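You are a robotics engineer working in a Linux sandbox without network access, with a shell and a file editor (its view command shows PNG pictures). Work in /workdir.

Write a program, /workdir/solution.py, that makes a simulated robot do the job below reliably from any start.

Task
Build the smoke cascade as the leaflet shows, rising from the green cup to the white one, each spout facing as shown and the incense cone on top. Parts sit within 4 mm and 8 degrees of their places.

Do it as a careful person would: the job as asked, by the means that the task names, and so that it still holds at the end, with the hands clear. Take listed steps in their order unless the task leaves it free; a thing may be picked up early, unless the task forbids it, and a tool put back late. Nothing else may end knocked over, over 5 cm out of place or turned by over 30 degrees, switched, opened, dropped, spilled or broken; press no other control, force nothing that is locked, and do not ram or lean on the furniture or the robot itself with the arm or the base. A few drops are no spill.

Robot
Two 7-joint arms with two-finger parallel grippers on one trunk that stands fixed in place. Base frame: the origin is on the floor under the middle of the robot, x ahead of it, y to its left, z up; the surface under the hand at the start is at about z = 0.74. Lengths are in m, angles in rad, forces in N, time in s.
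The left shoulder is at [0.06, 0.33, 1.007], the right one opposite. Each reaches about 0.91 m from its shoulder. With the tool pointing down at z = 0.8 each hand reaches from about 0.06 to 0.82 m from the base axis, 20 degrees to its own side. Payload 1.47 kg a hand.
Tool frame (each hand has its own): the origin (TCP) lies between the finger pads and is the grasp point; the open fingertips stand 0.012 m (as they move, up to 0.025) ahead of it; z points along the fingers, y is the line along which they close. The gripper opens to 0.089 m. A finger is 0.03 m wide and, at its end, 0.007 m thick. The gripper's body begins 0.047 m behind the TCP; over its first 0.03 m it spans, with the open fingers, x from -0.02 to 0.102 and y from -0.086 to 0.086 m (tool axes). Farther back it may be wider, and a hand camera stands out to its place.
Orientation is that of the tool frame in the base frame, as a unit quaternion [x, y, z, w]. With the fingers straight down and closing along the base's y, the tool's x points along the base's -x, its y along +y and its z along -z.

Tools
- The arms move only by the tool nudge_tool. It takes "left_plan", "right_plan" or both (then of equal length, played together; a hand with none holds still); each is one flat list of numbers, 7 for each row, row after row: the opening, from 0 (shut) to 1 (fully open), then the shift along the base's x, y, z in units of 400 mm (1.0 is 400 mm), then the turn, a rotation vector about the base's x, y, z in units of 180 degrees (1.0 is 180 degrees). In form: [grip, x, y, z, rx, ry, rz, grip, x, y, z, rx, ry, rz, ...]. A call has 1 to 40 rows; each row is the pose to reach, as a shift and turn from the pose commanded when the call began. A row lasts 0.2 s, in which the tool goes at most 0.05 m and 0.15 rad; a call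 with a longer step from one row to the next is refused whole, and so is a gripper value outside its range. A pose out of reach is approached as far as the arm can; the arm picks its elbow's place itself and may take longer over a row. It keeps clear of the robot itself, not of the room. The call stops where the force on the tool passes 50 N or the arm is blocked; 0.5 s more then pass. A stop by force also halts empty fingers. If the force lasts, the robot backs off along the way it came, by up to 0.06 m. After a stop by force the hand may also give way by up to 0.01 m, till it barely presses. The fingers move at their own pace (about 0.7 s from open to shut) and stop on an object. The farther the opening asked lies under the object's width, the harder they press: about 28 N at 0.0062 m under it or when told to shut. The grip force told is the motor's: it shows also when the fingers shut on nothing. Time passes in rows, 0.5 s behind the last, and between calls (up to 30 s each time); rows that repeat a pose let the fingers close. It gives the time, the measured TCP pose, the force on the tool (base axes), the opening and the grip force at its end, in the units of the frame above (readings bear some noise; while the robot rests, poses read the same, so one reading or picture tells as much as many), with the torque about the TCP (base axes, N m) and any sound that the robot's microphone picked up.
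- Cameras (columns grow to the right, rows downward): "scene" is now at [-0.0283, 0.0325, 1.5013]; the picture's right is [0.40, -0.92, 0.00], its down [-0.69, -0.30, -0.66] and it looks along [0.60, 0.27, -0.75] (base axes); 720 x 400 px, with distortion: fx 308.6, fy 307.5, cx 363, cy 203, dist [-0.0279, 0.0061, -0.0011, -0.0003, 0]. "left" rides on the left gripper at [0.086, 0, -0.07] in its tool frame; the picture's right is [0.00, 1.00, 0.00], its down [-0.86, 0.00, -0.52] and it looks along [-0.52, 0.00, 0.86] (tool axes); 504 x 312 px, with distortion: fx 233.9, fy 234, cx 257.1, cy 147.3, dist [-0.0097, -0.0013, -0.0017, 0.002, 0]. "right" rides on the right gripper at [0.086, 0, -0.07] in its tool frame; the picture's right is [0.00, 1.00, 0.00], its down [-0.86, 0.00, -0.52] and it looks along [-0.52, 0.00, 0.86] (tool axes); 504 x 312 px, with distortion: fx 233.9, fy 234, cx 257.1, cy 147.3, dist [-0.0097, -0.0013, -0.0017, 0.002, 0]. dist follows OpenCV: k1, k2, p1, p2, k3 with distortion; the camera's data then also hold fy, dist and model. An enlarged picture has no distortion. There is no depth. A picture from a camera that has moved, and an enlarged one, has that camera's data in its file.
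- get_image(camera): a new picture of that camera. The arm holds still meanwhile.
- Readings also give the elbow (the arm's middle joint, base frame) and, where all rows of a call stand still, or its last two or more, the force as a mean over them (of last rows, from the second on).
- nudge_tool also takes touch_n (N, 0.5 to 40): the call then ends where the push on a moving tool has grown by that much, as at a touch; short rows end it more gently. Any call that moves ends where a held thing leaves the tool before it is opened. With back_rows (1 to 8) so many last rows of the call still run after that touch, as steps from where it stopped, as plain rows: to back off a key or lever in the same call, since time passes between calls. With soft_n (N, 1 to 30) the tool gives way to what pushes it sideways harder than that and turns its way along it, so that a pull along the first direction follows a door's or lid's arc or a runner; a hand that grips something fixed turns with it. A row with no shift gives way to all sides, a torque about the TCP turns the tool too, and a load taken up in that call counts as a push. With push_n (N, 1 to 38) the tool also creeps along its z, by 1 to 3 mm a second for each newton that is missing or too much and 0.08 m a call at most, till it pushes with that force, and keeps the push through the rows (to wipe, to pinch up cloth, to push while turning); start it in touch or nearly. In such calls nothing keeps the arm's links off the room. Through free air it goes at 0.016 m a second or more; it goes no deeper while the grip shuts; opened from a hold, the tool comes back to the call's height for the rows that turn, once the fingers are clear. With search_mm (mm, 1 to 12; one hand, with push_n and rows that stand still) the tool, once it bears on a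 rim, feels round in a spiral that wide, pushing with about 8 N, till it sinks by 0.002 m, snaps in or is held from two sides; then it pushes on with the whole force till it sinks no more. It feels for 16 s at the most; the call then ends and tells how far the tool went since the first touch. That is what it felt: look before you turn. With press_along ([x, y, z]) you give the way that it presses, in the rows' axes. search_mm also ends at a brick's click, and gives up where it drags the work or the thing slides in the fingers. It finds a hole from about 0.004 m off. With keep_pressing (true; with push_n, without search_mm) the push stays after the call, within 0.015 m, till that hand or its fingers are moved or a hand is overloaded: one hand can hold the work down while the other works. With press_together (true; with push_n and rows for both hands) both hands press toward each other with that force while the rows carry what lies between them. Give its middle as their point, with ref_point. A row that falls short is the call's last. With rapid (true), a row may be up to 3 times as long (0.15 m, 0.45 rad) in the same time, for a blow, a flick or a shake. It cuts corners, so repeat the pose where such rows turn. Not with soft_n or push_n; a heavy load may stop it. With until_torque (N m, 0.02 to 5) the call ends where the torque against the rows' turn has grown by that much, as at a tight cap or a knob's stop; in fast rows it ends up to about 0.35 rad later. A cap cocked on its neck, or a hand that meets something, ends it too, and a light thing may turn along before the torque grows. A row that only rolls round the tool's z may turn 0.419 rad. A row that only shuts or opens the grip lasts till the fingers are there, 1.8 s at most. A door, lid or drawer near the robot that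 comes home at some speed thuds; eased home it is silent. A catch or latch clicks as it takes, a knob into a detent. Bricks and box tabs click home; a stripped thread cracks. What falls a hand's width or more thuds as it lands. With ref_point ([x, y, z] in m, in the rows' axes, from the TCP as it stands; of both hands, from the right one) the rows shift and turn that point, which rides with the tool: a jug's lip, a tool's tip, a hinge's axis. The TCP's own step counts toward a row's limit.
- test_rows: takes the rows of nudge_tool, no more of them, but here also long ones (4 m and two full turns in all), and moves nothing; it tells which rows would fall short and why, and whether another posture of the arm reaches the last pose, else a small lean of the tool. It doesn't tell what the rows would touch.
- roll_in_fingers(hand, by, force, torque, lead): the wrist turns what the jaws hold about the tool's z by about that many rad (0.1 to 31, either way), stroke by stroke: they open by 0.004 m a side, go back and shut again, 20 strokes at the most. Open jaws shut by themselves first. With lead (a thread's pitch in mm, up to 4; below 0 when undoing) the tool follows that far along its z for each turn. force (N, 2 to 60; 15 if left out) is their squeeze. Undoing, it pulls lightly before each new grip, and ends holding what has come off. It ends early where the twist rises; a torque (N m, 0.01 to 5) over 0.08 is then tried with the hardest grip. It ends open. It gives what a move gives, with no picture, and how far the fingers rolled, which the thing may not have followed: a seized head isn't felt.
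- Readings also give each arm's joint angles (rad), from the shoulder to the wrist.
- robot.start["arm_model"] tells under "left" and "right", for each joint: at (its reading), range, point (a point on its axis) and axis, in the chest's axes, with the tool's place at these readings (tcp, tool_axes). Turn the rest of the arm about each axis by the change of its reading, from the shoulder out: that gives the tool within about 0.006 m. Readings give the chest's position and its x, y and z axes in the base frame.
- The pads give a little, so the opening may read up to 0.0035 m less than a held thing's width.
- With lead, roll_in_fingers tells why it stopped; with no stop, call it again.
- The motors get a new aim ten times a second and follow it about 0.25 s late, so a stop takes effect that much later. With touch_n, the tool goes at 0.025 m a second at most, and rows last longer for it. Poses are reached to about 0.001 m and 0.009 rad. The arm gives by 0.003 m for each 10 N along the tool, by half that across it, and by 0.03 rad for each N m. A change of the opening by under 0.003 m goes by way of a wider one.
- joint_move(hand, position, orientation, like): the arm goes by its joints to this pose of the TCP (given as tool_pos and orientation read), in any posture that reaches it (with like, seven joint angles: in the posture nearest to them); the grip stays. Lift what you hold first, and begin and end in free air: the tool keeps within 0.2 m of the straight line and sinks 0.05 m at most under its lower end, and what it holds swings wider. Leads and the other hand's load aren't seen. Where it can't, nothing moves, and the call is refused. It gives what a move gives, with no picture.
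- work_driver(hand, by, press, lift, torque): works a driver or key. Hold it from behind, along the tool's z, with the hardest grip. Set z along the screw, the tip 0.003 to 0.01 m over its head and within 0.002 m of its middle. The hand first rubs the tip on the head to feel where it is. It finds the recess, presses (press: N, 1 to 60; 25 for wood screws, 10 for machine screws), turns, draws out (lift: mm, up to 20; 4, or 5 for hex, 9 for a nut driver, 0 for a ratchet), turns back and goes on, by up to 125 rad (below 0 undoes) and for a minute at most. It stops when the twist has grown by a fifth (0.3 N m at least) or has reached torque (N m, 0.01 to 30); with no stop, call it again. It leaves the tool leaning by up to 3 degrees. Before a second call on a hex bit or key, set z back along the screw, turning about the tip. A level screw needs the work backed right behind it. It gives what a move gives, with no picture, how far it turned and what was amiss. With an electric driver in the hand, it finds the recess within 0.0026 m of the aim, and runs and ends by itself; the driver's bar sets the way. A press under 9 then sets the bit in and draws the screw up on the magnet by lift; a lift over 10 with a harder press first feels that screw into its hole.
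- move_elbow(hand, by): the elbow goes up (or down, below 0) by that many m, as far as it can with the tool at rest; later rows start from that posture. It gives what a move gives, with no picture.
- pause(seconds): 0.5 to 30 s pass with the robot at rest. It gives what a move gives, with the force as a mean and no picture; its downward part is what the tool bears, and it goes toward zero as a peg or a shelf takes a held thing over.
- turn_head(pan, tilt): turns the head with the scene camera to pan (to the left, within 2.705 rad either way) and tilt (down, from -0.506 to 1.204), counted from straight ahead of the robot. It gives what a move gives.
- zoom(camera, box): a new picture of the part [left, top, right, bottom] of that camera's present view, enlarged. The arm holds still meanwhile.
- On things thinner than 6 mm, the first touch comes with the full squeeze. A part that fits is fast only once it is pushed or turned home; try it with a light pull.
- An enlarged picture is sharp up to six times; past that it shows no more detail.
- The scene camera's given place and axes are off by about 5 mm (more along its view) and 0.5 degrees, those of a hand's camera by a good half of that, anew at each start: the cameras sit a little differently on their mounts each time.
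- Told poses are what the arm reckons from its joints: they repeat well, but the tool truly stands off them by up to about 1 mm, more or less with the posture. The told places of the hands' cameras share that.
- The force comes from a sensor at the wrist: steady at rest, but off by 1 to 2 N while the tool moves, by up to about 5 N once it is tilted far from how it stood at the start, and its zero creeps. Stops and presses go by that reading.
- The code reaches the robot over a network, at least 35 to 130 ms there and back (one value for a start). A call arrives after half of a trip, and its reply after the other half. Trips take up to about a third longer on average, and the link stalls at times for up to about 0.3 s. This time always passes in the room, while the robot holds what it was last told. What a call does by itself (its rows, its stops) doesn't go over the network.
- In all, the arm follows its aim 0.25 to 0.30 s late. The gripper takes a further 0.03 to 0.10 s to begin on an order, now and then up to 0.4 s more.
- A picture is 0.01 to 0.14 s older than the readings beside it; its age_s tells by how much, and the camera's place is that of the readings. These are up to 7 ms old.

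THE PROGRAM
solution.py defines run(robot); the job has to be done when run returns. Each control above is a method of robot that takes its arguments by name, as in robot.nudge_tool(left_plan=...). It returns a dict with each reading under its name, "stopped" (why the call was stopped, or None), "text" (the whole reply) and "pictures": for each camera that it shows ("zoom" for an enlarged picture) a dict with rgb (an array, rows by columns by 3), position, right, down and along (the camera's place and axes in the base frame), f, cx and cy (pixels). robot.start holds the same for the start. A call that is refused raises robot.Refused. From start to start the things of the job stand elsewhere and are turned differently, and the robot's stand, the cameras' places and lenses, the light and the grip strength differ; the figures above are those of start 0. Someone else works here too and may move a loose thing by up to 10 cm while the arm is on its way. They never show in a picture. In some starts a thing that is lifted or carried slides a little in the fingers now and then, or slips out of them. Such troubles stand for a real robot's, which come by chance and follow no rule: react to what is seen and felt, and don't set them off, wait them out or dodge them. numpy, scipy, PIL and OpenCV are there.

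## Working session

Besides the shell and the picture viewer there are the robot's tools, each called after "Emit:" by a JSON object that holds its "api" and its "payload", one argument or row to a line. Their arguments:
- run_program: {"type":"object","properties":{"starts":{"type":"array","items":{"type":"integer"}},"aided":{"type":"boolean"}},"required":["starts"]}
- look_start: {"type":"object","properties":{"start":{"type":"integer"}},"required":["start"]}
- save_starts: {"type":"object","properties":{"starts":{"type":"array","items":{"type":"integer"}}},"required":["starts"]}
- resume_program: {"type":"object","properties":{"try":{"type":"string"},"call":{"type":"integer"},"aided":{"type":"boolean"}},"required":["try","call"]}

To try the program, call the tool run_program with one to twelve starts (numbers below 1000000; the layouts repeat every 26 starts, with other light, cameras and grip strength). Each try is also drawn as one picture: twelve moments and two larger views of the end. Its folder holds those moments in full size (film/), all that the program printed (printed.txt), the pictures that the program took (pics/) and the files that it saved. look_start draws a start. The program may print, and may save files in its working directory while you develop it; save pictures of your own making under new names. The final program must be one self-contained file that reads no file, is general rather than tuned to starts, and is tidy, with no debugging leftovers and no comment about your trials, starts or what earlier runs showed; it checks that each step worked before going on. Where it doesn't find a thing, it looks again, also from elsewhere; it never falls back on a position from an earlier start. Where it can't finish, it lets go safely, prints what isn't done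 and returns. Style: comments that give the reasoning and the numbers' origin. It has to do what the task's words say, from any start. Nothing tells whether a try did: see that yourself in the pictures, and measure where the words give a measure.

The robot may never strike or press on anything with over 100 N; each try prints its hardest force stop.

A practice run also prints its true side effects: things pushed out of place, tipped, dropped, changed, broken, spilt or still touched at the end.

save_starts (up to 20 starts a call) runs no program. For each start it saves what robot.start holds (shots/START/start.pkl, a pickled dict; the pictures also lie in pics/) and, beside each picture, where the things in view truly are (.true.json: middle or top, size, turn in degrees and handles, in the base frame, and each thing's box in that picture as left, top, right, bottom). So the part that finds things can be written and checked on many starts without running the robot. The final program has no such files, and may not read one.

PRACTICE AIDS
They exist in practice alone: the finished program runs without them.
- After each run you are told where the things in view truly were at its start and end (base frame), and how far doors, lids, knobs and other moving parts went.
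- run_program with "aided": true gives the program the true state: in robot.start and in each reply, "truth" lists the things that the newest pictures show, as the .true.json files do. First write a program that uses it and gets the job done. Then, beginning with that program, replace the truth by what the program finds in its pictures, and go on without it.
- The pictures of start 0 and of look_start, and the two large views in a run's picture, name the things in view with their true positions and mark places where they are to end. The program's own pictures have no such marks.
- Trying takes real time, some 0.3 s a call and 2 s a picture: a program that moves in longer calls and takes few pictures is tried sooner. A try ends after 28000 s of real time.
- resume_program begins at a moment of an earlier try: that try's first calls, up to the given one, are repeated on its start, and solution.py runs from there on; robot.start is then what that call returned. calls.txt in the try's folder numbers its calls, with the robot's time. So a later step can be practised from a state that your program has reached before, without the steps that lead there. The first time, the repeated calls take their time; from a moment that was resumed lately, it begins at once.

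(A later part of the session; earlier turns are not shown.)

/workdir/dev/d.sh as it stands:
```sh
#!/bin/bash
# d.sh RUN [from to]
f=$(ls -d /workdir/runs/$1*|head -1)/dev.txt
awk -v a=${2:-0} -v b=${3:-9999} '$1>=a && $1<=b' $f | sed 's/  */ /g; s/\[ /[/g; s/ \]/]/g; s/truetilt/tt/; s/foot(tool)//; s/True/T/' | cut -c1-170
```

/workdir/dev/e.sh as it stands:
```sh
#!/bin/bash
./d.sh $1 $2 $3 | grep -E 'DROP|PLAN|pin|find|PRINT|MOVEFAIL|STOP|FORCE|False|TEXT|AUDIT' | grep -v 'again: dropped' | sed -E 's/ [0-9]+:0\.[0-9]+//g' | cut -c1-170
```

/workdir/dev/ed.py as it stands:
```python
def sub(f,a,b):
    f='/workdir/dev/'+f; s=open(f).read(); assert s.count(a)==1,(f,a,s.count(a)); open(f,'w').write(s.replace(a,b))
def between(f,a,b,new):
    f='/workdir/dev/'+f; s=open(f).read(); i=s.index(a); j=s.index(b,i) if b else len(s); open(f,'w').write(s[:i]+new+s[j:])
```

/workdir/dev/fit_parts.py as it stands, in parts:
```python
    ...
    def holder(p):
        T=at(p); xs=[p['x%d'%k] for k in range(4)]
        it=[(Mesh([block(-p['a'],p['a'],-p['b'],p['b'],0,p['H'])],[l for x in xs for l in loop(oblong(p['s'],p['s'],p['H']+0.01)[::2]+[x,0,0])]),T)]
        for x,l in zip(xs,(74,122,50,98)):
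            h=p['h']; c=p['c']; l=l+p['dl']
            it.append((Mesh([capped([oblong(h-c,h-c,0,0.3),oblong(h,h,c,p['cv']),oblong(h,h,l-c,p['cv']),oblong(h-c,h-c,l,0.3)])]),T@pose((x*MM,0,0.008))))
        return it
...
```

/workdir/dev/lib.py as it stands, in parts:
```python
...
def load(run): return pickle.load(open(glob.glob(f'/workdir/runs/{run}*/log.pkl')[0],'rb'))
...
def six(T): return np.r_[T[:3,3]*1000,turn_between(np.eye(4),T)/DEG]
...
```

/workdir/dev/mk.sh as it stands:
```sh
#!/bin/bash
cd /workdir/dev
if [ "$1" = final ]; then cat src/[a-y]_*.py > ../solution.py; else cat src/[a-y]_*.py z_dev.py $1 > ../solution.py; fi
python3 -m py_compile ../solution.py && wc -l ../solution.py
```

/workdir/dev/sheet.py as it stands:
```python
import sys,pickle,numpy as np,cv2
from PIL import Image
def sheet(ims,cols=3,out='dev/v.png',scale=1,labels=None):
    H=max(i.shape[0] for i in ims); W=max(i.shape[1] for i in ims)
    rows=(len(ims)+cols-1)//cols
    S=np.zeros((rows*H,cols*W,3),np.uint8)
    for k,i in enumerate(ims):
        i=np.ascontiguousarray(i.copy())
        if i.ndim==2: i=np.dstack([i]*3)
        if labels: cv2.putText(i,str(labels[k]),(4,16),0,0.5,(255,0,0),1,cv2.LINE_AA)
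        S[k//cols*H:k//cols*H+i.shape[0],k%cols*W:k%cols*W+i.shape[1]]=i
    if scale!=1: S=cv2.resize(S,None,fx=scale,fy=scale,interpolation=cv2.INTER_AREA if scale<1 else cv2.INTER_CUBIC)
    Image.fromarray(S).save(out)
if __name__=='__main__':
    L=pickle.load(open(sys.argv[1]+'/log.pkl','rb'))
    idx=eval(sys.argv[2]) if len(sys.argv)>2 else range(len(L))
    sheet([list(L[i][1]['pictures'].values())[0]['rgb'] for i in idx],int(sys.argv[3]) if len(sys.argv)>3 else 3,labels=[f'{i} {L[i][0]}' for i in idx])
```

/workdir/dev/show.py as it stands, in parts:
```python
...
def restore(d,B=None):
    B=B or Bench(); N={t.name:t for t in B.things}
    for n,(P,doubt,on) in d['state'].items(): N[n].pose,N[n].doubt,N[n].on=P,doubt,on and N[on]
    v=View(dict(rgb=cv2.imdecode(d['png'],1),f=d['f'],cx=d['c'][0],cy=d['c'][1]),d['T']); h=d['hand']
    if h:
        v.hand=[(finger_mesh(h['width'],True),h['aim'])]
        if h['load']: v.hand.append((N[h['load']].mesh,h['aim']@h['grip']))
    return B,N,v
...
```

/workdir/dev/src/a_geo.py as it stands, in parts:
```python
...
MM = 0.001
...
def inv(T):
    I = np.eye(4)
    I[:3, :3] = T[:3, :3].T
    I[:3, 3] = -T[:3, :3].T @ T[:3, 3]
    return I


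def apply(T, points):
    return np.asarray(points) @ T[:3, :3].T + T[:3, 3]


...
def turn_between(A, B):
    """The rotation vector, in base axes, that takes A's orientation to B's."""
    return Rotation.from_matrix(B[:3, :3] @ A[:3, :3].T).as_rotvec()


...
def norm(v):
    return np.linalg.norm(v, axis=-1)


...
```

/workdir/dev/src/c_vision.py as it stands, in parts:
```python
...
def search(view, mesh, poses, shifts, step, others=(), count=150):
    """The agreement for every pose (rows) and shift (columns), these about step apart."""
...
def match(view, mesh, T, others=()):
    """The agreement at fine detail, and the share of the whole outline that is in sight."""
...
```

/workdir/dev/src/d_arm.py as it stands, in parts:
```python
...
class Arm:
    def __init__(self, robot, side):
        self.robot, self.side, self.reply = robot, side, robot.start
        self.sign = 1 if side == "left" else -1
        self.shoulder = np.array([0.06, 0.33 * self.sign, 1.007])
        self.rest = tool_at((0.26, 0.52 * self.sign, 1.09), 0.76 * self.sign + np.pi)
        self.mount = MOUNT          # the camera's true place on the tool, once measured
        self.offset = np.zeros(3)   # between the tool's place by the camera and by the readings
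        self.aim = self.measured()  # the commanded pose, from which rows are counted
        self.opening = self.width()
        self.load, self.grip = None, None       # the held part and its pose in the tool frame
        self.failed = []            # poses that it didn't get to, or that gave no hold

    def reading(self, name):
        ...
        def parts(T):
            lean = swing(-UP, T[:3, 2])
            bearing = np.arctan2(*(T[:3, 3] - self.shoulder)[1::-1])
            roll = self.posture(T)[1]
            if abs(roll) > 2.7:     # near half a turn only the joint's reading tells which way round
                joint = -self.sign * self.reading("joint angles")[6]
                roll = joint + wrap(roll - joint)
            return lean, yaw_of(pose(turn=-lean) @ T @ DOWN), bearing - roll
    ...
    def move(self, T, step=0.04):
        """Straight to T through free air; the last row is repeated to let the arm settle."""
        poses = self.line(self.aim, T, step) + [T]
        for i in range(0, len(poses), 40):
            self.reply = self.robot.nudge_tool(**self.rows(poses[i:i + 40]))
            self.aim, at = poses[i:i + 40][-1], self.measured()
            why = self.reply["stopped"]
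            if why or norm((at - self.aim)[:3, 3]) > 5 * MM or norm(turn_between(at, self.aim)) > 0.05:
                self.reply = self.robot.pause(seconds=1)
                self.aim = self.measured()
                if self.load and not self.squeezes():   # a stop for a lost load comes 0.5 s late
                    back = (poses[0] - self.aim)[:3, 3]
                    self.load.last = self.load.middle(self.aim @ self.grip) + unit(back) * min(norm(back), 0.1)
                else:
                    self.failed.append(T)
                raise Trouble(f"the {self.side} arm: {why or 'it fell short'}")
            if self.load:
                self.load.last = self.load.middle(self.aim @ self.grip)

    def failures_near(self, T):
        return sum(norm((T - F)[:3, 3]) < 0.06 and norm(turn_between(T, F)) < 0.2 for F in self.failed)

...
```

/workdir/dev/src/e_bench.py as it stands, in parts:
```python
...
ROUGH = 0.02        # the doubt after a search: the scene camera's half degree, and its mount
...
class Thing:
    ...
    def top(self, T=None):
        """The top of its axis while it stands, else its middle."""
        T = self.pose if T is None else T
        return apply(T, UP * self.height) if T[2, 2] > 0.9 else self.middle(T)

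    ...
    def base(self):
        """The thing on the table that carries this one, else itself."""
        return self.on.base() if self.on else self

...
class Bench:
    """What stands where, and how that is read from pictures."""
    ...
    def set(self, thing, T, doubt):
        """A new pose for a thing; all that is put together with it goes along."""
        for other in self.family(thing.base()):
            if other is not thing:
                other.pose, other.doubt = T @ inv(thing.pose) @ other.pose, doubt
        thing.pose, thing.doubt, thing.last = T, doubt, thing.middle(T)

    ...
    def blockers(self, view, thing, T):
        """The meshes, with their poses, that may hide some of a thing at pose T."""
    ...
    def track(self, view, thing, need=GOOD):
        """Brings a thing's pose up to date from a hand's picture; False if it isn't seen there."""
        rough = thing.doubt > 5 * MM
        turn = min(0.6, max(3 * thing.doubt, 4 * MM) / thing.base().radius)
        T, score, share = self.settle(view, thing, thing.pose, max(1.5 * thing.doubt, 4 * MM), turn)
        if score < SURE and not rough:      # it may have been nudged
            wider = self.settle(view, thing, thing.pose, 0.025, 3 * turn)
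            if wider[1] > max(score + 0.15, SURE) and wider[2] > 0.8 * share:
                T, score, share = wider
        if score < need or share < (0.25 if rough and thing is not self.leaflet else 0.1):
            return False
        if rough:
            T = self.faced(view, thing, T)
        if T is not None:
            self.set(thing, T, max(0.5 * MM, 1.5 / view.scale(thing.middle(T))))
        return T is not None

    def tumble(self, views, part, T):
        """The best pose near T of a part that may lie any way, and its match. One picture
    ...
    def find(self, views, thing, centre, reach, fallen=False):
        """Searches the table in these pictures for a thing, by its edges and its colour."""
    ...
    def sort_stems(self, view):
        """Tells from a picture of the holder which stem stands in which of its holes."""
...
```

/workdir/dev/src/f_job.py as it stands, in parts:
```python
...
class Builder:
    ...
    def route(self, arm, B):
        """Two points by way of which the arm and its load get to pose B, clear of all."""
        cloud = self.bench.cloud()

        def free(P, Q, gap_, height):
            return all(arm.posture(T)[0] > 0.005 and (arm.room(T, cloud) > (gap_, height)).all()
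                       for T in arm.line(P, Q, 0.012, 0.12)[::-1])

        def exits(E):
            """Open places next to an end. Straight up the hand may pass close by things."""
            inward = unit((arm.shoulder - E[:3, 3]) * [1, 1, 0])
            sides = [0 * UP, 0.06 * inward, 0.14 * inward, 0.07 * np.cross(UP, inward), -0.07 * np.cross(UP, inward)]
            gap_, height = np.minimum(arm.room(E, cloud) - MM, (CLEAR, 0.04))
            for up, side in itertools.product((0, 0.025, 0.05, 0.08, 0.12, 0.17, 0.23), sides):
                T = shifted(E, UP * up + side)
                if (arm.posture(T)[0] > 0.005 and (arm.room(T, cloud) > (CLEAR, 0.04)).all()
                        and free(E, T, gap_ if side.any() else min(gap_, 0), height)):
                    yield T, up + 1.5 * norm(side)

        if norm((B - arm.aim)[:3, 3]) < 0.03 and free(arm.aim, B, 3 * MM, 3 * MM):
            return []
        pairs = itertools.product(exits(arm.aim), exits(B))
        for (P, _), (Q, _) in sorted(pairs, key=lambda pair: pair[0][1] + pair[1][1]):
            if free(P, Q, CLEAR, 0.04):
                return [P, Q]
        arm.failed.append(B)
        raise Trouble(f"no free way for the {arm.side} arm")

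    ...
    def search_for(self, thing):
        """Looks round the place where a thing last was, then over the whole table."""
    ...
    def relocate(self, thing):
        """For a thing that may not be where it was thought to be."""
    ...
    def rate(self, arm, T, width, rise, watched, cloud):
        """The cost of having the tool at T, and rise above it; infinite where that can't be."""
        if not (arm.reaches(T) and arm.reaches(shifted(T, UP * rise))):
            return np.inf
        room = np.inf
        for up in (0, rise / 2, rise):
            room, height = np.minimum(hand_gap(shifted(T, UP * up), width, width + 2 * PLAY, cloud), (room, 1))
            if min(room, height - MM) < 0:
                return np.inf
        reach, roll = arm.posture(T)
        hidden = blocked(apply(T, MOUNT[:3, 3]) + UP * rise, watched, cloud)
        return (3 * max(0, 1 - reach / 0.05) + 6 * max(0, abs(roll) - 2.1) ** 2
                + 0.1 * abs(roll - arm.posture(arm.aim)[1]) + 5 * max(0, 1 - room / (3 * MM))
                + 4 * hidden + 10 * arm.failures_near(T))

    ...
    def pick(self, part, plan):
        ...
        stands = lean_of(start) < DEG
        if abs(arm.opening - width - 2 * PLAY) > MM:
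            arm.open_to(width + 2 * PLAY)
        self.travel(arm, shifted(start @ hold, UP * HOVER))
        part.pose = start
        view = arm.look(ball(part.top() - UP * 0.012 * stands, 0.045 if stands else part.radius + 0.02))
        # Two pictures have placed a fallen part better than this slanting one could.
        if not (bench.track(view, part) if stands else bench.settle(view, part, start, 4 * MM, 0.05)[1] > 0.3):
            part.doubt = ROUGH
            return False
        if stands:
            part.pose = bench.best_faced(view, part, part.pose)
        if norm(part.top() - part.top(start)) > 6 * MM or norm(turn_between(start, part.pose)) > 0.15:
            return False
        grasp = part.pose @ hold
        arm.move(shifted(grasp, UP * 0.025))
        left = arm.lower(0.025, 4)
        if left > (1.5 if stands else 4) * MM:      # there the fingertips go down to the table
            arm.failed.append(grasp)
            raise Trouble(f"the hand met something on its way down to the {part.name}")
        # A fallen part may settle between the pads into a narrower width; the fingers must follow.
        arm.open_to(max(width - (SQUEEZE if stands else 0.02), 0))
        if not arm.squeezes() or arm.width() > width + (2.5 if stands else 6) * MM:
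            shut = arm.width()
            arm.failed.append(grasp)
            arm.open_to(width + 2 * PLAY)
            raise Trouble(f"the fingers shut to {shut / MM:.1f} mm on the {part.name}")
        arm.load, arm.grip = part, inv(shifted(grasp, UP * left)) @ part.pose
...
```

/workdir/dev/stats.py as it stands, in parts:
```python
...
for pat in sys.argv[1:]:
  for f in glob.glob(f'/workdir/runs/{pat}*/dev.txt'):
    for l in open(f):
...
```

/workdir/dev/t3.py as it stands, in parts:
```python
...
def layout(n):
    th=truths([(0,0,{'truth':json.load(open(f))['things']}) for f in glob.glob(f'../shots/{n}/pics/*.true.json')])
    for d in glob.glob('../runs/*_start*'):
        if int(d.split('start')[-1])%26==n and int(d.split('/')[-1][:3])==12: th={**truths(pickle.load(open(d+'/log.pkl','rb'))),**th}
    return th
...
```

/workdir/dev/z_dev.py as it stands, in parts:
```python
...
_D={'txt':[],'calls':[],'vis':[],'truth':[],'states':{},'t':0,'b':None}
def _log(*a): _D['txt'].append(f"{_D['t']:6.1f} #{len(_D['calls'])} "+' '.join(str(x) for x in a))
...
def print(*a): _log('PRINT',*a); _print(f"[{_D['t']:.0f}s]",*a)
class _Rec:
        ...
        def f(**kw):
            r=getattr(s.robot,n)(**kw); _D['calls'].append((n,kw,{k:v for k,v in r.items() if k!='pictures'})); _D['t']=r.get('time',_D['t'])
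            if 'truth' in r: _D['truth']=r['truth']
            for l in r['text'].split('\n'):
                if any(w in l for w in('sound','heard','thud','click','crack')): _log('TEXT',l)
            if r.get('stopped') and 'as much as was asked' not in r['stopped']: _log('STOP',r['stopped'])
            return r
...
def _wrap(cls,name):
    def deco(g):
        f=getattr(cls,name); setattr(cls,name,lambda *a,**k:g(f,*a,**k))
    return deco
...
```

View /workdir/dev/v.png

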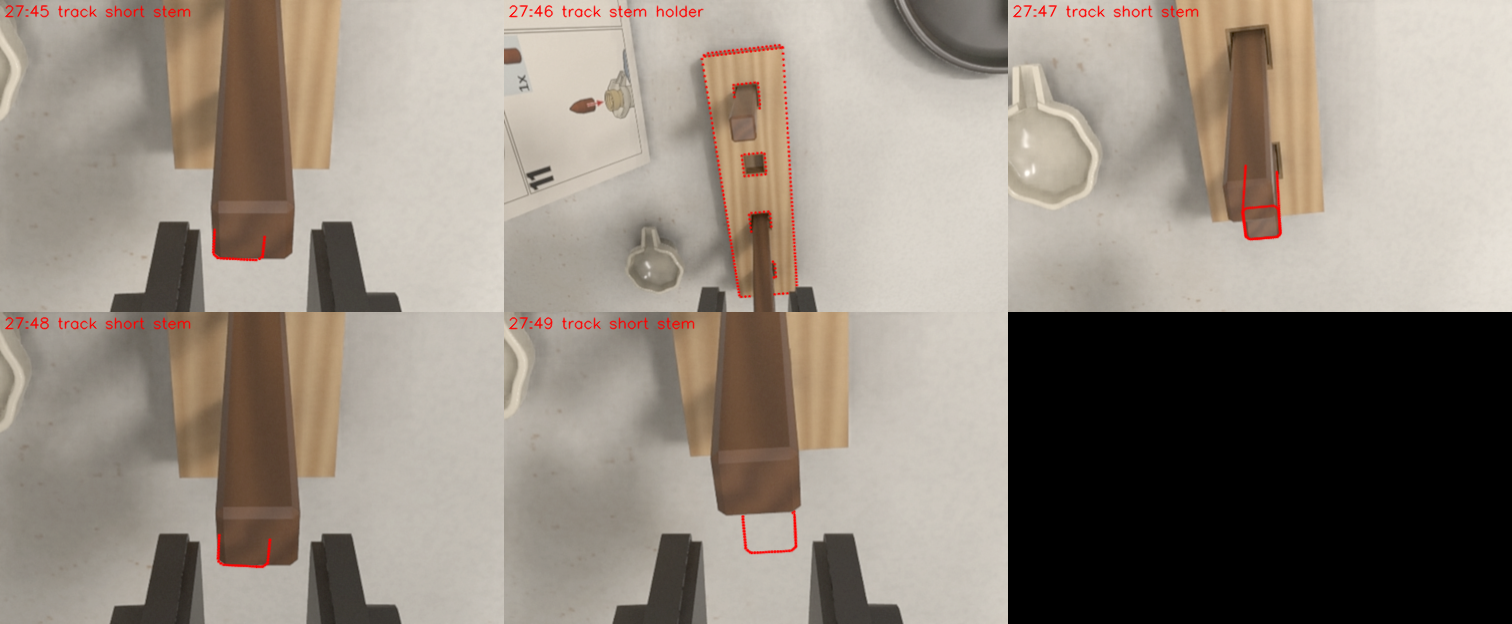

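```bash
cd /workdir/dev; cat > q.py <<'E'
from lib import *
V=load('028_start27')['vis']; B=Bench(); N={t.name:t for t in B.things}
for i in (45,48):
    d=V[i]; A=d['hand']['aim']; print('tool',six(A),'eye',d['T'][:3,3]*1000,d['f'],d['c'])
    for n in('short stem','longest stem','stem holder'):
        P=d['state'][n][0]; print(n,'top in tool',apply(inv(A),N[n].top(P))*1000, N[n].top(P)*1000)
    print([(x['name'],x['centre']) for x in d['truth'] if 'stem' in x['name']])
E
python3 q.py
```

```text
tool [ 678.93  307.69  876.75  133.55 -120.35   -0.11] eye [688.05 221.81 947.42] 672.8 [251.9 146.8]
short stem top in tool [-5.55 -0.88 54.74] [679.04 313.19 822.  ]
longest stem top in tool [40.53 -0.53  6.82] [683.64 267.42 870.  ]
stem holder top in tool [ 63.35  -0.84 112.85] [685.94 244.53 764.01]
[('shortest stem', [0.49, 0.097, 0.773]), ('short stem', [0.68, 0.312, 0.785]), ('long stem', [0.693, 0.175, 0.797]), ('longest stem', [0.683, 0.274, 0.809]), ('stem holder', [0.687, 0.244, 0.752])]
tool [ 679.93  309.24  876.33  133.12 -121.12   -0.08] eye [688.05 223.11 946.82] 672.4 [251.7 146.9]
short stem top in tool [-4.81  0.37 54.33] [679.07 314.01 822.  ]
longest stem top in tool [41.17  0.41  6.32] [683.39 268.21 870.  ]
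stem holder top in tool [ 64.21   0.32 112.3 ] [685.56 245.31 764.01]
[('shortest stem', [0.49, 0.097, 0.773]), ('short stem', [0.68, 0.312, 0.785]), ('long stem', [0.693, 0.175, 0.797]), ('longest stem', [0.683, 0.274, 0.809]), ('stem holder', [0.687, 0.244, 0.752])]
```

```bash
cd /workdir/dev; cat show.py; cat > q.py <<'E'
from show import *
import re
out=[]
for r in sorted(glob.glob('/workdir/runs/02[348]_*')):
    try: V=pickle.load(open(r+'/log.pkl','rb'))['vis']
    except Exception: continue
    txt={int(m.group(1)):l for l in open(r+'/dev.txt') for m in [re.search(r' v(\d+) track',l)] if m}
    B=Bench(); N={t.name:t for t in B.things}
    for i,d in enumerate(V):
        if d['kind']!='track' or not d['state'][d['name']][2] or ' True ' not in txt[i]: continue
        v=restore(d,B); t=N[d['name']]; T=d['out']; base=t.base()
        P=T@inv(t.pose)@base.pose; B.set(t,T,0)
        m,h=match(v,base.mesh,P,B.blockers(v,base,P)); out.append((m,h,r[-11:],i,d['name'],re.search(r'm\S+ sh\S+',txt[i]).group(0),txt[i][txt[i].find('err'):].strip()[:30]))
out.sort(); print(len(out))
for o in [o for o in out if o[1]>0][:40]: print(f'{o[0]:.2f} {o[1]:.2f}',*o[2:])
E
grep -n "def " show.py
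```

```text
# python3 show.py RUN i j k ... : overlays of logged vision calls
from lib import *
def restore(d,B=None):
    B=B or Bench(); N={t.name:t for t in B.things}
    for n,(P,doubt,on) in d['state'].items(): N[n].pose,N[n].doubt,N[n].on=P,doubt,on and N[on]
    v=View(dict(rgb=cv2.imdecode(d['png'],1),f=d['f'],cx=d['c'][0],cy=d['c'][1]),d['T']); h=d['hand']
    if h:
        v.hand=[(finger_mesh(h['width'],True),h['aim'])]
        if h['load']: v.hand.append((N[h['load']].mesh,h['aim']@h['grip']))
    return B,N,v
def overlay(d,B=None,k=1):
    B,N,v=restore(d,B); t=N[d['name']]; T=d.get('out')
    if T is None: return draw(v,[],k)
    return draw(v,[(t.mesh,T)],k,occ=v.hand[:1] if d['kind']=='grip' else B.blockers(v,t,T) if t.pose is not None else v.hand,count=250)
if __name__=='__main__':
    V=load(sys.argv[1])['vis']; idx=[j for a in sys.argv[2:] for j in (range(*map(int,a.split(':'))) if ':' in a else [int(a)])]; B=Bench()
    k=1.5 if len(idx)<=4 else 1
    ims=[overlay(V[i],B,k) for i in idx]; ims=[cv2.resize(i,(int(504*k),int(504*k*i.shape[0]/i.shape[1])),interpolation=cv2.INTER_AREA) if i.shape[1]>504*k+2 else i for i in ims]
    sheet(ims,2 if len(idx)<=4 else 3,'/workdir/dev/v.png',labels=[f"{i} {V[i]['kind']} {V[i]['name']}" for i in idx])
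3:def restore(d,B=None):
11:def overlay(d,B=None,k=1):
```

```bash
cd /workdir/dev; sed -i 's/v=restore(d,B); t=/_,_,v=restore(d,B); t=/' q.py; python3 q.py
```

```text
131
-0.03 0.22 028_start30 58 long stem m0.59 sh0.66 err [15.4 79.1  0. ] 1.7 truet
0.06 0.20 028_start27 83 short stem m0.67 sh0.30 err [ 2.  11.9  0. ] -5.5 true
0.06 0.20 028_start27 76 short stem m0.68 sh0.33 err [ 2.  11.7  0. ] -5.3 true
0.09 0.41 028_start36 74 longest stem m0.75 sh0.85 err [-9.1 -2.6  0. ] -0.7 true
0.11 0.20 028_start27 48 short stem m0.68 sh0.34 err [ 1.2 11.4  0. ] -4.4 true
0.13 0.77 028_start36 73 longest stem m0.80 sh0.84 err [-9.4 -2.7  0. ] -0.8 true
0.21 0.35 028_start27 121 longest stem m0.78 sh0.84 err [-1.   8.5 -0. ] -2.2 true
0.27 0.26 028_start30 59 long stem m0.65 sh0.83 err [17.2 74.4  0. ] 0.6 truet
0.28 0.29 028_start27 122 longest stem m0.74 sh0.85 err [-1.3  8.3 -0. ] -2.9 true
0.49 0.32 024_start47 44 long stem m0.77 sh0.75 err [-0.5  1.   0. ] 0.3 truet
0.53 0.23 024_start40 11 shortest stem m0.59 sh0.43 err [0.7 2.1 0. ] 0.5 truetilt
0.54 0.16 024_start49 65 longest stem m0.75 sh0.45 err [ 0.2 -1.3  0. ] -0.6 true
0.55 0.55 028_start30 40 shortest stem m0.79 sh0.65 err [ 0.2 -1.8 -0. ] -1.6 true
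0.57 0.19 028_start36 42 short stem m0.85 sh0.54 err [-0.4  1.   0. ] -1.8 true
0.57 0.32 024_start45 32 short stem m0.88 sh0.70 err [0.8 2.  0. ] -0.0 truetil
0.58 0.24 024_start45 23 short stem m0.84 sh0.78 err [ 1.6 -0.8  0. ] -0.4 true
0.60 0.10 024_start49 71 white cup m0.67 sh0.80 err [-1.6  0.4  0.2] 0.4 truet
0.62 0.04 024_start48 109 white cup m0.69 sh0.92 err [-1.1  0.2  0.2] 0.0 truet
0.64 0.33 024_start48 88 long stem m0.87 sh0.76 err [-1.1  1.1  0. ] 0.1 truet
0.65 0.34 024_start48 101 longest stem m0.74 sh0.68 err [-1.  -2.7  0. ] 0.1 truet
0.65 0.29 024_start40 45 long stem m0.87 sh0.65 err [-0.   0.6  0. ] -0.5 true
0.67 0.18 028_start36 111 white cup m0.77 sh1.00 err [-1.2 -0.   0.2] -0.5 true
0.67 0.12 024_start41 85 collar m0.72 sh0.90 err [-1.9 -0.3  0.7] -0.0 true
0.67 0.15 024_start49 73 white cup m0.70 sh0.99 err [-1.5  0.5  0.2] 0.6 truet
0.68 0.43 024_start48 92 longest stem m0.91 sh0.85 err [-2.8  0.2  0. ] -0.3 true
0.68 0.29 024_start48 73 short stem m0.81 sh0.70 err [-0.2 -2.7  0. ] -1.3 true
0.68 0.27 028_start30 54 short stem m0.53 sh0.69 err [ 0.6 -0.6 -0. ] -1.6 true
0.68 0.28 028_start36 90 longest stem m0.85 sh0.77 err [-0.4 -0.2  0. ] -0.3 true
0.68 0.12 024_start41 76 white cup m0.75 sh0.90 err [-1.   0.7  0.2] -0.9 true
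0.68 0.13 024_start49 79 collar m0.79 sh0.63 err [-0.9  0.9  0.7] 0.0 truet
0.69 0.30 028_start27 117 long stem m0.79 sh0.71 err [-0.2  1.2  0. ] 0.2 truet
0.70 0.07 024_start49 77 collar m0.74 sh0.90 err [-0.7  1.   0.7] -0.0 true
0.70 0.30 024_start47 31 short stem m0.87 sh0.67 err [-0.1 -2.2  0. ] -1.3 true
0.71 0.33 028_start36 92 longest stem m0.73 sh0.66 err [-2.  -1.1  0. ] -0.5 true
0.71 0.23 028_start36 16 shortest stem m0.79 sh0.63 err [-0.7  0.8  0. ] 0.1 truet
0.71 0.27 024_start49 34 short stem m0.73 sh0.70 err [-0.6 -0.4  0. ] -0.1 true
0.72 0.20 028_start36 109 white cup m0.71 sh0.79 err [-0.4  0.1  0.2] -0.6 true
0.72 0.24 024_start41 78 white cup m0.73 sh1.00 err [-1.1 -0.2  0.2] -0.7 true
0.73 0.06 024_start48 117 collar m0.80 sh0.63 err [-1.4  0.6  0.7] -0.0 true
0.73 0.26 024_start47 35 long stem m0.89 sh0.82 err [ 0.4 -2.8  0. ] 0.1 truet
```

```bash
cd /workdir/dev; python3 hist.py 028_start27 "longest stem" | head; python3 hist.py 028_start36 "longest stem" | head -5; cat > q.py <<'E'
from ed import *
sub('src/e_bench.py','''            return False
        if rough:
''','''            return False
        if thing.on is self.holder:     # had the holder been moved, a neighbour could pass for it
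            place = T @ inv(thing.pose) @ self.holder.pose
            score, share = match(view, self.holder.mesh, place, self.blockers(view, self.holder, place))
            if score < 0.3 and share > 0.1:
                return False
        if rough:
''')
sub('src/d_arm.py','''        self.failed = []            # poses that it didn't get to, or that gave no hold
''','''        self.failed = []            # (pose, cost): it didn't get there, or had no view or hold
''')
sub('src/d_arm.py',"self.failed.append(T)","self.failed.append((T, 10))")
sub('src/d_arm.py','''        return sum(norm((T - F)[:3, 3]) < 0.06 and norm(turn_between(T, F)) < 0.2 for F in self.failed)''',
'''        return sum(cost for F, cost in self.failed
                   if norm((T - F)[:3, 3]) < 0.06 and norm(turn_between(T, F)) < 0.2)''')
sub('src/f_job.py',"arm.failed.append(B)","arm.failed.append((B, 10))")
sub('src/f_job.py',"4 * hidden + 10 * arm.failures_near(T))","4 * hidden + arm.failures_near(T))")
sub('src/f_job.py','''            arm.failed.append(grasp)
            raise''','''            arm.failed.append((grasp, 10))
            raise''')
sub('src/f_job.py','''            arm.failed.append(grasp)
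''','''            arm.failed.append((grasp, 10))
''')
sub('src/f_job.py','''            part.doubt = ROUGH
            return False
''','''            part.doubt = ROUGH
            arm.failed.append((start @ hold, 1))
            return False
''')
E
python3 q.py; ./e.sh 028_start27 430 900 | grep -v ' find .* T ' | cut -c1-130 | head -40;  ./e.sh 028_start36 | grep -v ' find .* T ' | grep -v PLAN| cut -c1-130 | head -50
```

```text
0 1.9 longest stem [684. 267. 809.] 0
34 58.3 longest stem [683. 274. 809.] 8
402 539.5 longest stem [683. 274. 837.] 8
403 541.2 longest stem [683. 274. 861.] 8
404 544.5 longest stem [618. 110. 858.] 8
405 545.7 longest stem [584.  49. 859.] 8
407 547.9 longest stem [576.  48. 858.] 0
409 550.0 longest stem [576.  48. 838.] 0
410 551.1 longest stem [576.  48. 831.] 0
412 553.2 longest stem [576.  48. 827.] 0
0 1.8 longest stem [462. 226. 809.] 0
37 70.1 longest stem [455. 225. 809.] 8
270 373.7 longest stem [455. 225. 837.] 8
271 375.2 longest stem [454. 225. 862.] 8
272 377.6 longest stem [593.  23. 859.] 8
 430.8 #324 DROP shove stem holder [-30.3 43.5 0.] -0.6025238151232145
 430.8 #324 PLAN long stem left c0.9 w12 tilt0 post[99.1 -0.3] 0.0s
 435.2 #327 v101 track long stem False m0.13 sh0.73 d[22.7 -29.4] 0.7 err [-7.9 13.4 0.] -0.1 tt 0
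 438.2 #330 v102 track stem holder False m0.25 sh0.92 d[26.3 -27.2] -3.0 err [-4.6 15.4 0.] -3.8 tt 0
 442.9 #332 v103 track stem holder False m-0.03 sh0.91 d[-0.9 8.] -7.9 err [-31.7 50.7 0.] -8.7 tt 0
 446.9 #336 v105 track stem holder False m0.08 sh0.91 d[-6.6 15.3] -11.0 err [-6.8 14.4 0.] -11.3 tt 0
 454.5 #340 PLAN long stem left c0.7 w12 tilt0 post[65.2 1.2] 0.0s
 491.2 #370 PLAN blue cup left c0.3 w48 tilt0 post[89.6 -1.2] 0.0s
 526.2 #394 PLAN longest stem left c0.2 w12 tilt0 post[86. 1.4] 0.0s
 531.3 #397 PLAN longest stem left c0.2 w12 tilt0 post[88.4 1.4] 0.0s
 571.0 #430 v130 find white cup False 4.8s 
 580.3 #432 v131 find white cup False 3.9s 
 607.1 #438 v135 pin white cup False 12.3s lean77 up-8.6
 655.0 #450 v143 pin white cup T 5.2s lean0 up0.0 err [-0.3 0.6 0.1] 0.3 tt 0
 655.0 #450 PLAN white cup left c2.1 w45 tilt16 post[44.3 -1.9] 0.0s
 671.0 #457 DROP shove basin [-52.1 -36.6 0.] -15.308322984070626
 678.0 #461 v147 track longest stem False m0.25 sh0.54 d[-15.8 28.1] 5.7 err [-77.8 -18.6 0.] -10.1 tt 0
 682.2 #463 v148 track basin False m0.10 sh0.67 d[26.1 10.2] -3.4 err [-27.2 -25.8 1.] -19.1 tt 0
 689.0 #465 v149 track basin False m0.05 sh0.65 d[-3.9 25.3] 3.6 err [-57.2 -10.7 1.] -12.1 tt 0
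 722.9 #489 DROP shove collar [-4. 45.2 0.] 17.06967315129559
 722.9 #489 PLAN collar left c0.0 w24 tilt0 post[77. -0.9] 0.1s
 729.6 #493 v160 track collar False m0.03 sh1.00 d[15.4 2.] -0.0 err [10.2 48.4 0.6] 0.0 tt 0
 732.6 #496 v161 track collar False m0.29 sh1.00 d[17.3 -34.5] 0.0 err [12. 11.8 0.6] 0.0 tt 0
 736.9 #498 v162 track collar False m0.03 sh1.00 d[-10.1 -26.8] -0.0 err [-15.4 19.5 0.6] 0.0 tt 0
 746.2 #504 v164 pin collar T 1.6s lean0 up0.0 err [0.2 0.5 0.7] 0.0 tt 0
 746.2 #504 PLAN collar left c0.3 w24 tilt0 post[44.9 -0.8] 0.1s
 781.6 #530 DROP shove incense cone [-36.2 -25.2 0.] 1.135939394407559
 781.6 #530 PLAN incense cone right c0.5 w15 tilt0 post[97.2 -0.2] 0.1s
 793.0 #535 v173 track incense cone False m0.26 sh0.73 d[25.5 15.2] 0.0 err [-10. -12.2 0.3] -0.0 tt 0
 796.2 #538 PLAN incense cone right c0.0 w15 tilt0 post[57.4 -0.1] 0.1s
 834.6 #564 AUDIT 2 green cup T 0.75/1.5
 834.6 #564 AUDIT 2 yellow cup T 0.70/1.6
 834.6 #564 AUDIT 2 blue cup T 0.65/1.7
 834.6 #564 AUDIT 2 white cup T 0.60/1.9
 834.6 #564 AUDIT 2 collar T 0.79/1.3
 834.6 #564 AUDIT 2 incense cone T 0.56/1.0
 840.9 #565 PRINT The smoke cascade is built.
 53.2 #33 DROP shove stem holder [18. 46.1 0.] 0.730969486947998
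 70.1 #39 v9 track shortest stem False m0.29 sh0.66 d[-20. -18.9] 2.9 err [-2.2 28.4 -0.] 3.9 tt 0
 73.4 #42 v10 track stem holder False m0.19 sh0.85 d[-22.4 -11.6] 3.7 err [-5.3 35.2 0.] 4.7 tt 0
 78.3 #44 v11 track stem holder False m0.19 sh0.78 d[-19.7 -25.4] -8.7 err [-2.7 21.3 0.] -7.7 tt 0
 100.2 #59 DROP shove basin [-14. -57.3 0.] 12.317830367965348
 104.9 #62 v18 track basin False m0.21 sh0.30 d[17.3 11.4] -0.3 err [3.7 -44.6 1.] 12.1 tt 0
 107.4 #64 v19 track basin False m0.11 sh0.96 d[16.1 16.9] -0.8 err [2.4 -39.1 1.] 11.6 tt 0
 112.2 #66 v20 track basin False m0.16 sh0.90 d[17.3 22.3] 1.4 err [3.6 -33.7 1.] 13.8 tt 0
 152.8 #101 DROP shove basin [-62.3 -42.6 0.] 10.241871535326355
 157.3 #105 v31 track shortest stem False m0.25 sh0.66 d[20.6 1.3] 0.8 err [-44.9 -50. -0.] 10.9 tt 0
 161.1 #108 v32 track basin False m0.07 sh0.84 d[14.7 28.4] -0.5 err [-48.2 -15. 1.] 9.7 tt 0
 165.9 #110 v33 track basin False m0.05 sh0.88 d[-1.4 24.] 0.9 err [-64.2 -19.4 1.] 11.0 tt 0
 260.8 #190 DROP shove stem holder [-46.2 62.6 0.] 4.859377990832847
 265.3 #193 v54 track long stem False m0.55 sh0.67 d[-7.3 24.6] -0.2 err [-52.9 88.2 0.] 2.9 tt 0
 268.4 #196 v55 track stem holder False m-0.01 sh0.92 d[-3.1 7.7] 2.8 err [-51.5 70.2 0.] 5.9 tt 0
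 273.1 #198 v56 track stem holder False m-0.03 sh0.81 d[21.4 -25.9] -2.1 err [-27.1 36.7 0.] 1.0 tt 0
 420.3 #305 DROP shove basin [-71.9 -5.4 0.] -9.460675327590954
 426.6 #309 v85 track longest stem False m-0.02 sh0.59 d[-3. 18.2] 2.0 err [-81.8 4.8 0.] -7.9 tt 0
 430.9 #312 v86 track basin False m0.13 sh0.67 d[15.6 19.8] -8.6 err [-57.7 13.8 1.] -18.5 tt 0
 437.0 #314 v87 track basin False m0.03 sh0.61 d[16.3 -7.7] 6.5 err [-57. -13.6 1.] -3.4 tt 0
 472.4 #339 DROP shove collar [-1.1 -100. 0.] 13.442974650448466
 477.6 #342 v97 track collar False m0.08 sh1.00 d[16.7 -14.6] -0.0 err [13.4 -114.9 0.7] 0.0 tt 0
 480.4 #345 v98 track collar False m0.09 sh1.00 d[-22.3 -1.] 0.0 err [-25.6 -101.3 0.7] 0.0 tt 0
 484.9 #347 v99 track collar False m0.07 sh1.00 d[-15.9 -23.9] 0.0 err [-19.2 -124.2 0.7] 0.0 tt 0
 503.2 #355 v101 pin collar False 1.4s lean101 up30.3
 515.4 #359 v103 find collar False 0.7s 
 532.4 #367 v105 pin collar T 1.3s lean0 up0.0 err [-1.1 0.6 0.7] -0.0 tt 0
 574.6 #396 DROP shove incense cone [24.3 -60.4 0.] 7.940830742779139
 578.2 #399 v114 track incense cone False m0.10 sh0.62 d[8.8 23.2] -0.0 err [31. -37.3 0.3] 0.0 tt 0
 581.2 #402 v115 track incense cone False m0.06 sh1.00 d[21.3 -25.2] 0.0 err [43.5 -85.6 0.3] 0.0 tt 0
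 585.3 #404 v116 track incense cone False m0.02 sh0.82 d[25.8 26.3] 0.0 err [47.9 -34.2 0.3] 0.0 tt 0
 594.4 #410 v118 pin incense cone T 1.7s lean0 up0.0 err [-1.5 -1. 0.3] 0.0 tt 0
 630.9 #436 AUDIT 2 green cup T 0.68/1.4
 630.9 #436 AUDIT 2 yellow cup T 0.70/1.6
 630.9 #436 AUDIT 2 blue cup T 0.62/1.7
 630.9 #436 AUDIT 2 white cup T 0.72/1.9
 630.9 #436 AUDIT 2 collar T 0.71/1.3
 630.9 #436 AUDIT 2 incense cone T 0.63/1.5
 636.8 #437 PRINT The smoke cascade is built.
```

```bash
cd /workdir/dev; cat > q.py <<'E'
from ed import *
between('src/f_job.py',"        self.relocate(bench.basin)\n        if bench.leaflet","    # ------------------------------------------------------------ choosing",'''        for thing in bench.things:
            if thing in bench.stems:
                continue
            if thing.pose is None or (thing.doubt > 5 * MM and thing not in bench.parts):
                with contextlib.suppress(Trouble):  # for now it is only wanted as an obstacle
                    self.relocate(thing)

''')
E
sed -n '/def survey/,/choosing a hold/p' src/f_job.py | tail -22
```

```text
        centre = bench.basin.middle()
        wide, *tiles = self.scene_views(centre, [(0.15, 0, 0.35, 0.4)] + TILES)
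        bench.find([wide], bench.leaflet, centre, 0.5)
        sorted_ = bench.find(tiles, bench.holder, centre, 0.55) and bench.sort_stems(max(
            tiles, key=lambda view: view.shows(apply(bench.holder.pose, bench.holder.skin) + UP * 0.05).sum()))
        for part in bench.parts:
            if part not in bench.stems:
                bench.find(tiles, part, centre, 0.6)
        self.spots = [t.middle() for t in bench.known([bench.leaflet])]
        self.relocate(bench.basin)
        if bench.leaflet.pose is None:
            with contextlib.suppress(Trouble):      # it is only wanted as an obstacle
                self.search_for(bench.leaflet)
        elif bench.leaflet.doubt > 5 * MM:
            self.inspect(bench.leaflet)
        if not sorted_ or bench.holder.doubt > 5 * MM:
            self.relocate(bench.holder)
        if not sorted_:
            views = self.hand_views(bench.holder.middle() + UP * 0.04, 0.13, bench.family(bench.holder))
            any(bench.sort_stems(view) for view in itertools.islice(views, 3))

    # ------------------------------------------------------------ choosing a hold
```

```bash
cd /workdir/dev; cat > q.py <<'E'
from ed import *
sub('src/f_job.py','''            any(bench.sort_stems(view) for view in itertools.islice(views, 3))
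''','''            any(bench.sort_stems(view) for view in itertools.islice(views, 3))
        for part in bench.parts:
            if part.pose is None:
                with contextlib.suppress(Trouble):  # till its turn comes, so is a part
                    self.search_for(part)
''')
E
python3 q.py; cat > x8.py <<'E'
# the head's first look misses some things; the job ends after the first tier
_miss={}
@_wrap(Bench,'find')
def _(f,s,views,t,*a,**k):
    if not _miss:
        n=int(sum(_D['b'].robot.start['left_joint angles'])*1e4)
        _miss.update({x:1 for x in MISS})
    if _miss.get(t.name): _miss[t.name]=0; _log('DROP miss',t.name); return False
    return f(s,views,t,*a,**k)
MISS=['leaflet','stem holder','green cup','incense cone']
@_wrap(Builder,'next_part')
def _(f,s):
    p=f(s); return p if p is not None and s.bench.parts.index(p)<2 else None
E
./mk.sh x8.py
```

```text
1915 ../solution.py
```

Emit:
{"api": "run_program", "payload": {
  "starts": [1,4,16],
  "aided": true
}}

```text
start 1: the program ran to its end; ended at 605 s after 267 calls; force stops 0; side effects: none; picture: runs/029_start1/film.png
truly, at the start (base frame, m): black basin middle [0.533, 0.076, 0.753], turned 177.0 degrees; shortest stem middle [0.689, 0.221, 0.773], turned -84.0 degrees; green spouted cup middle [0.474, -0.322, 0.756], turned -121.0 degrees; short stem middle [0.68, 0.312, 0.785], turned -84.0 degrees; yellow spouted cup middle [0.691, 0.082, 0.756], turned -146.0 degrees; long stem middle [0.693, 0.175, 0.797], turned -84.0 degrees; blue spouted cup middle [0.478, -0.15, 0.756], turned -138.0 degrees; longest stem middle [0.684, 0.267, 0.809], turned -84.0 degrees; white spouted cup middle [0.77, 0.301, 0.756], turned -88.0 degrees; brass cone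 collar middle [0.589, -0.097, 0.753], turned 38.0 degrees; incense cone middle [0.704, -0.149, 0.758], turned -106.0 degrees; raw paste bar middle [0.452, 0.845, 0.746], turned -90.0 degrees; raw paste bar middle [0.405, 0.845, 0.746], turned -90.0 degrees; raw paste bar middle [0.499, 0.845, 0.746], turned -90.0 degrees; raw paste bar middle [0.546, 0.845, 0.746], turned -90.0 degrees; wooden punch middle [0.595, 0.845, 0.756], turned -90.0 degrees
truly, at the end (base frame, m): black basin middle [0.533, 0.076, 0.753], turned 177.0 degrees; shortest stem middle [0.49, 0.097, 0.773], turned -93.0 degrees; green spouted cup middle [0.491, 0.103, 0.803], turned 87.0 degrees; short stem middle [0.68, 0.312, 0.785], turned -84.0 degrees; yellow spouted cup middle [0.691, 0.082, 0.756], turned -146.0 degrees; long stem middle [0.693, 0.175, 0.797], turned -84.0 degrees; blue spouted cup middle [0.478, -0.15, 0.756], turned -138.0 degrees; longest stem middle [0.684, 0.267, 0.809], turned -84.0 degrees; white spouted cup middle [0.77, 0.301, 0.756], turned -88.0 degrees; brass cone collar middle [0.589, -0.097, 0.753], turned 38.0 degrees; incense cone middle [0.704, -0.149, 0.758], turned -106.0 degrees
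[605s] Not fitted: short stem, yellow cup, long stem, blue cup, longest stem, white cup, collar, incense cone.

start 4: the program ran to its end; ended at 264 s after 151 calls; force stops 0; side effects: none; picture: runs/029_start4/film.png
truly, at the start (base frame, m): black basin middle [0.654, 0.03, 0.753], turned -89.0 degrees; shortest stem middle [0.677, 0.256, 0.773], turned -103.0 degrees; green spouted cup middle [0.601, -0.247, 0.756], turned -119.0 degrees; short stem middle [0.698, 0.345, 0.785], turned -103.0 degrees; yellow spouted cup middle [0.468, 0.01, 0.756], turned -93.0 degrees; long stem middle [0.667, 0.211, 0.797], turned -103.0 degrees; blue spouted cup middle [0.57, -0.141, 0.756], turned 161.0 degrees; longest stem middle [0.688, 0.301, 0.809], turned -103.0 degrees; white spouted cup middle [0.581, 0.291, 0.756], turned -24.0 degrees; brass cone collar middle [0.642, -0.364, 0.753], turned -153.0 degrees; incense cone middle [0.713, -0.121, 0.758], turned -159.0 degrees; raw paste bar middle [0.452, 0.845, 0.746], turned -90.0 degrees; raw paste bar middle [0.405, 0.845, 0.746], turned -90.0 degrees; raw paste bar middle [0.499, 0.845, 0.746], turned -90.0 degrees; raw paste bar middle [0.546, 0.845, 0.746], turned -90.0 degrees; wooden punch middle [0.595, 0.845, 0.756], turned -90.0 degrees
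truly, at the end (base frame, m): black basin middle [0.654, 0.03, 0.753], turned -89.0 degrees; shortest stem middle [0.636, -0.015, 0.773], turned -89.0 degrees; green spouted cup middle [0.63, -0.015, 0.803], turned -179.0 degrees; short stem middle [0.698, 0.345, 0.785], turned -103.0 degrees; yellow spouted cup middle [0.468, 0.01, 0.756], turned -93.0 degrees; long stem middle [0.667, 0.211, 0.797], turned -103.0 degrees; blue spouted cup middle [0.57, -0.141, 0.756], turned 161.0 degrees; longest stem middle [0.688, 0.301, 0.809], turned -103.0 degrees; white spouted cup middle [0.581, 0.291, 0.756], turned -24.0 degrees; brass cone collar middle [0.642, -0.364, 0.753], turned -153.0 degrees; incense cone middle [0.713, -0.121, 0.758], turned -159.0 degrees
[264s] Not fitted: short stem, yellow cup, long stem, blue cup, longest stem, white cup, collar, incense cone.

start 16: the program ran to its end; ended at 329 s after 187 calls; force stops 0; side effects: none; picture: runs/029_start16/film.png
truly, at the start (base frame, m): black basin middle [0.503, 0.448, 0.753], turned -34.0 degrees; shortest stem middle [0.378, 0.659, 0.773], turned -47.0 degrees; green spouted cup middle [0.658, 0.103, 0.756], turned -71.0 degrees; short stem middle [0.315, 0.726, 0.785], turned -47.0 degrees; yellow spouted cup middle [0.364, 0.352, 0.756], turned 57.0 degrees; long stem middle [0.409, 0.625, 0.797], turned -47.0 degrees; blue spouted cup middle [0.656, 0.342, 0.756], turned -63.0 degrees; longest stem middle [0.346, 0.692, 0.809], turned -47.0 degrees; white spouted cup middle [0.246, 0.659, 0.756], turned 97.0 degrees; brass cone collar middle [0.704, 0.176, 0.753], turned 45.0 degrees; incense cone middle [0.543, 0.234, 0.758], turned 168.0 degrees; stem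 holder middle [0.362, 0.675, 0.752], turned -47.0 degrees; raw paste bar middle [-0.174, 0.95, 0.746], turned -45.0 degrees; raw paste bar middle [-0.141, 0.984, 0.746], turned -45.0 degrees; wooden punch middle [-0.106, 1.018, 0.756], turned -45.0 degrees; raw paste bar middle [-0.208, 0.917, 0.746], turned -45.0 degrees
truly, at the end (base frame, m): black basin middle [0.503, 0.448, 0.753], turned -34.0 degrees; shortest stem middle [0.53, 0.408, 0.773], turned -33.0 degrees; green spouted cup middle [0.527, 0.403, 0.803], turned -123.0 degrees; short stem middle [0.315, 0.726, 0.785], turned -47.0 degrees; yellow spouted cup middle [0.364, 0.352, 0.756], turned 57.0 degrees; long stem middle [0.409, 0.625, 0.797], turned -47.0 degrees; blue spouted cup middle [0.656, 0.342, 0.756], turned -63.0 degrees; longest stem middle [0.346, 0.692, 0.809], turned -47.0 degrees; white spouted cup middle [0.246, 0.659, 0.756], turned 97.0 degrees; brass cone collar middle [0.704, 0.176, 0.753], turned 45.0 degrees; incense cone middle [0.543, 0.234, 0.758], turned 168.0 degrees; stem holder middle [0.362, 0.675, 0.752], turned -47.0 degrees
[329s] Not fitted: short stem, yellow cup, long stem, blue cup, longest stem, white cup, collar, incense cone.
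```

```bash
cd /workdir/dev; ./e.sh 029_start1 | cut -c1-120 | awk '{ $2=""; print }' | head -60; tail -1 /workdir/runs/029_start1/dev.txt;  ./e.sh 029_start16 | cut -c1-120 | awk '{ $2=""; print }' | sed -n '10,40p'
```

```text
24.0  v0 find basin T 0.8s lean0 err [1.5 9.9 1.] 0.0 tt 0
26.0  DROP miss leaflet
26.0  DROP miss stem holder
26.0  DROP miss green cup
26.0  v0 find yellow cup T 1.4s lean0 err [0.2 11.5 0.1] 0.4 tt 0
26.0  v0 find blue cup T 1.0s lean0 err [2.3 12.7 0.1] 0.1 tt 0
26.0  v0 find white cup False 3.8s
26.0  v0 find collar T 1.1s lean0 err [0.6 12.3 0.6] 0.0 tt 0
26.0  DROP miss incense cone
38.6  v3 find leaflet False 0.5s
43.2  v4 find leaflet False 0.3s
50.7  v5 find leaflet False 0.3s
55.5  v9 find leaflet False 1.6s
62.1  v10 find leaflet False 0.5s
65.2  v11 find leaflet False 0.3s
68.2  v12 find leaflet False 0.4s
70.6  v13 find leaflet False 0.3s
73.9  v14 find leaflet False 0.7s
79.1  v15 find leaflet False 0.4s
82.0  v16 find leaflet False 0.4s
86.0  v17 find leaflet False 0.3s
89.3  v18 find leaflet False 0.3s
92.7  v19 find leaflet False 0.4s
96.5  v20 find leaflet False 0.4s
101.3  v21 find leaflet False 0.4s
111.1  v22 find leaflet False 0.5s
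120.6  v23 find leaflet False 0.3s
129.5  v24 find leaflet False 0.3s
133.4  v25 find leaflet False 0.3s
138.9  v26 find leaflet False 0.3s
147.8  v27 find leaflet False 0.3s
152.2  v28 find leaflet False 0.3s
155.3  v29 find stem holder False 0.5s
160.0  v30 find stem holder False 0.4s
164.6  v31 find stem holder False 0.7s
171.4  v35 find stem holder T 3.2s lean0
183.3  v37 find green cup False 2.7s
190.2  v38 find green cup T 3.3s lean11
198.6  v41 pin green cup False 6.3s lean64 up29.0
208.3  v43 find green cup False 2.5s
215.1  v47 find green cup T 10.9s lean21 err [-1.3 15.7 5.1] -0.6 tt 0
233.9  v48 pin green cup T 5.6s lean0 up0.0 err [-0.9 -0.1 0.1] 0.2 tt 0
241.7  v50 find white cup T 8.3s lean39
255.4  v53 pin white cup False 6.6s lean82 up28.4
263.4  v55 find white cup T 11.2s lean56
280.3  v58 pin white cup False 6.1s lean59 up4.7
293.8  v60 find white cup T 10.0s lean66
309.5  v63 pin white cup False 6.1s lean104 up-3.2
321.0  v68 find white cup T 27.6s lean94 err [12.6 -135.6 13.] 28.2 tt 0
359.9  v69 pin white cup False 5.1s lean102 up-13.3 err [27.5 -146.7 1.3] 5.9 tt 0
368.3  v71 find white cup T 12.2s lean57
386.3  v74 pin white cup False 7.3s lean20 up-24.3
396.1  v76 find white cup T 7.9s lean130
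409.9  v77 pin white cup False 4.8s lean91 up-15.1
416.6  v79 find white cup T 6.4s lean59
428.8  v80 pin white cup False 4.3s lean67 up-14.3
436.1  v82 find white cup T 3.4s lean9
451.4  v83 pin white cup T 5.5s lean0 up3.2
459.5  v85 find incense cone False 2.8s
466.6  v86 find incense cone False 2.5s
 605.3 #267 real 767
37.1  v2 find leaflet False 0.8s
41.8  v3 find leaflet False 0.6s
49.6  v4 find leaflet False 0.5s
55.7  v8 find leaflet False 1.6s
61.0  v9 find leaflet False 0.4s
63.4  v10 find leaflet False 0.5s
66.6  v11 find leaflet False 0.5s
70.5  v12 find leaflet False 0.5s
73.2  v13 find leaflet False 0.2s
76.4  v14 find leaflet False 0.4s
80.4  v15 find leaflet False 0.9s
85.3  v16 find leaflet False 0.3s
89.6  v17 find leaflet False 0.4s
95.3  MOVEFAIL [45.2 390.7 1070.7 -68.9 166.3 0.] [71.8 404.3 1068.8 -64.9 167. -0.5] [-1.204, -1.426, -0.056, 2.566
99.2  v18 find stem holder False 0.4s
103.8  v19 find stem holder False 0.6s
108.5  v20 find stem holder False 0.7s
114.3  v24 find stem holder T 3.6s lean0 err [1.3 7.5 0.] -0.0 tt 0
129.0  v26 find green cup False 2.4s
135.6  v27 find green cup T 4.9s lean5
146.9  v28 pin green cup False 4.6s lean110 up2.0
155.6  v30 find green cup T 3.1s lean129
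165.6  v31 pin green cup False 5.3s lean100 up11.1
174.9  v36 find green cup T 12.9s lean68 err [3.3 8. 7.3] 4.3 tt 0
197.8  v37 pin green cup T 4.4s lean0 up0.0 err [0. 0.7 0.1] -0.0 tt 0
205.2  v39 find incense cone False 1.5s
211.0  v40 find incense cone False 2.3s
216.2  v41 find incense cone False 2.7s
223.5  v45 find incense cone T 19.9s lean2 err [2.2 5.9 0.5] -0.0 tt 0
251.5  v46 pin incense cone T 2.1s lean0 up0.0 err [-0.1 0.7 0.3] 0.0 tt 0
251.5  PLAN shortest stem left c0.1 w12 tilt0 post[183.7 1.6] 0.0s
```

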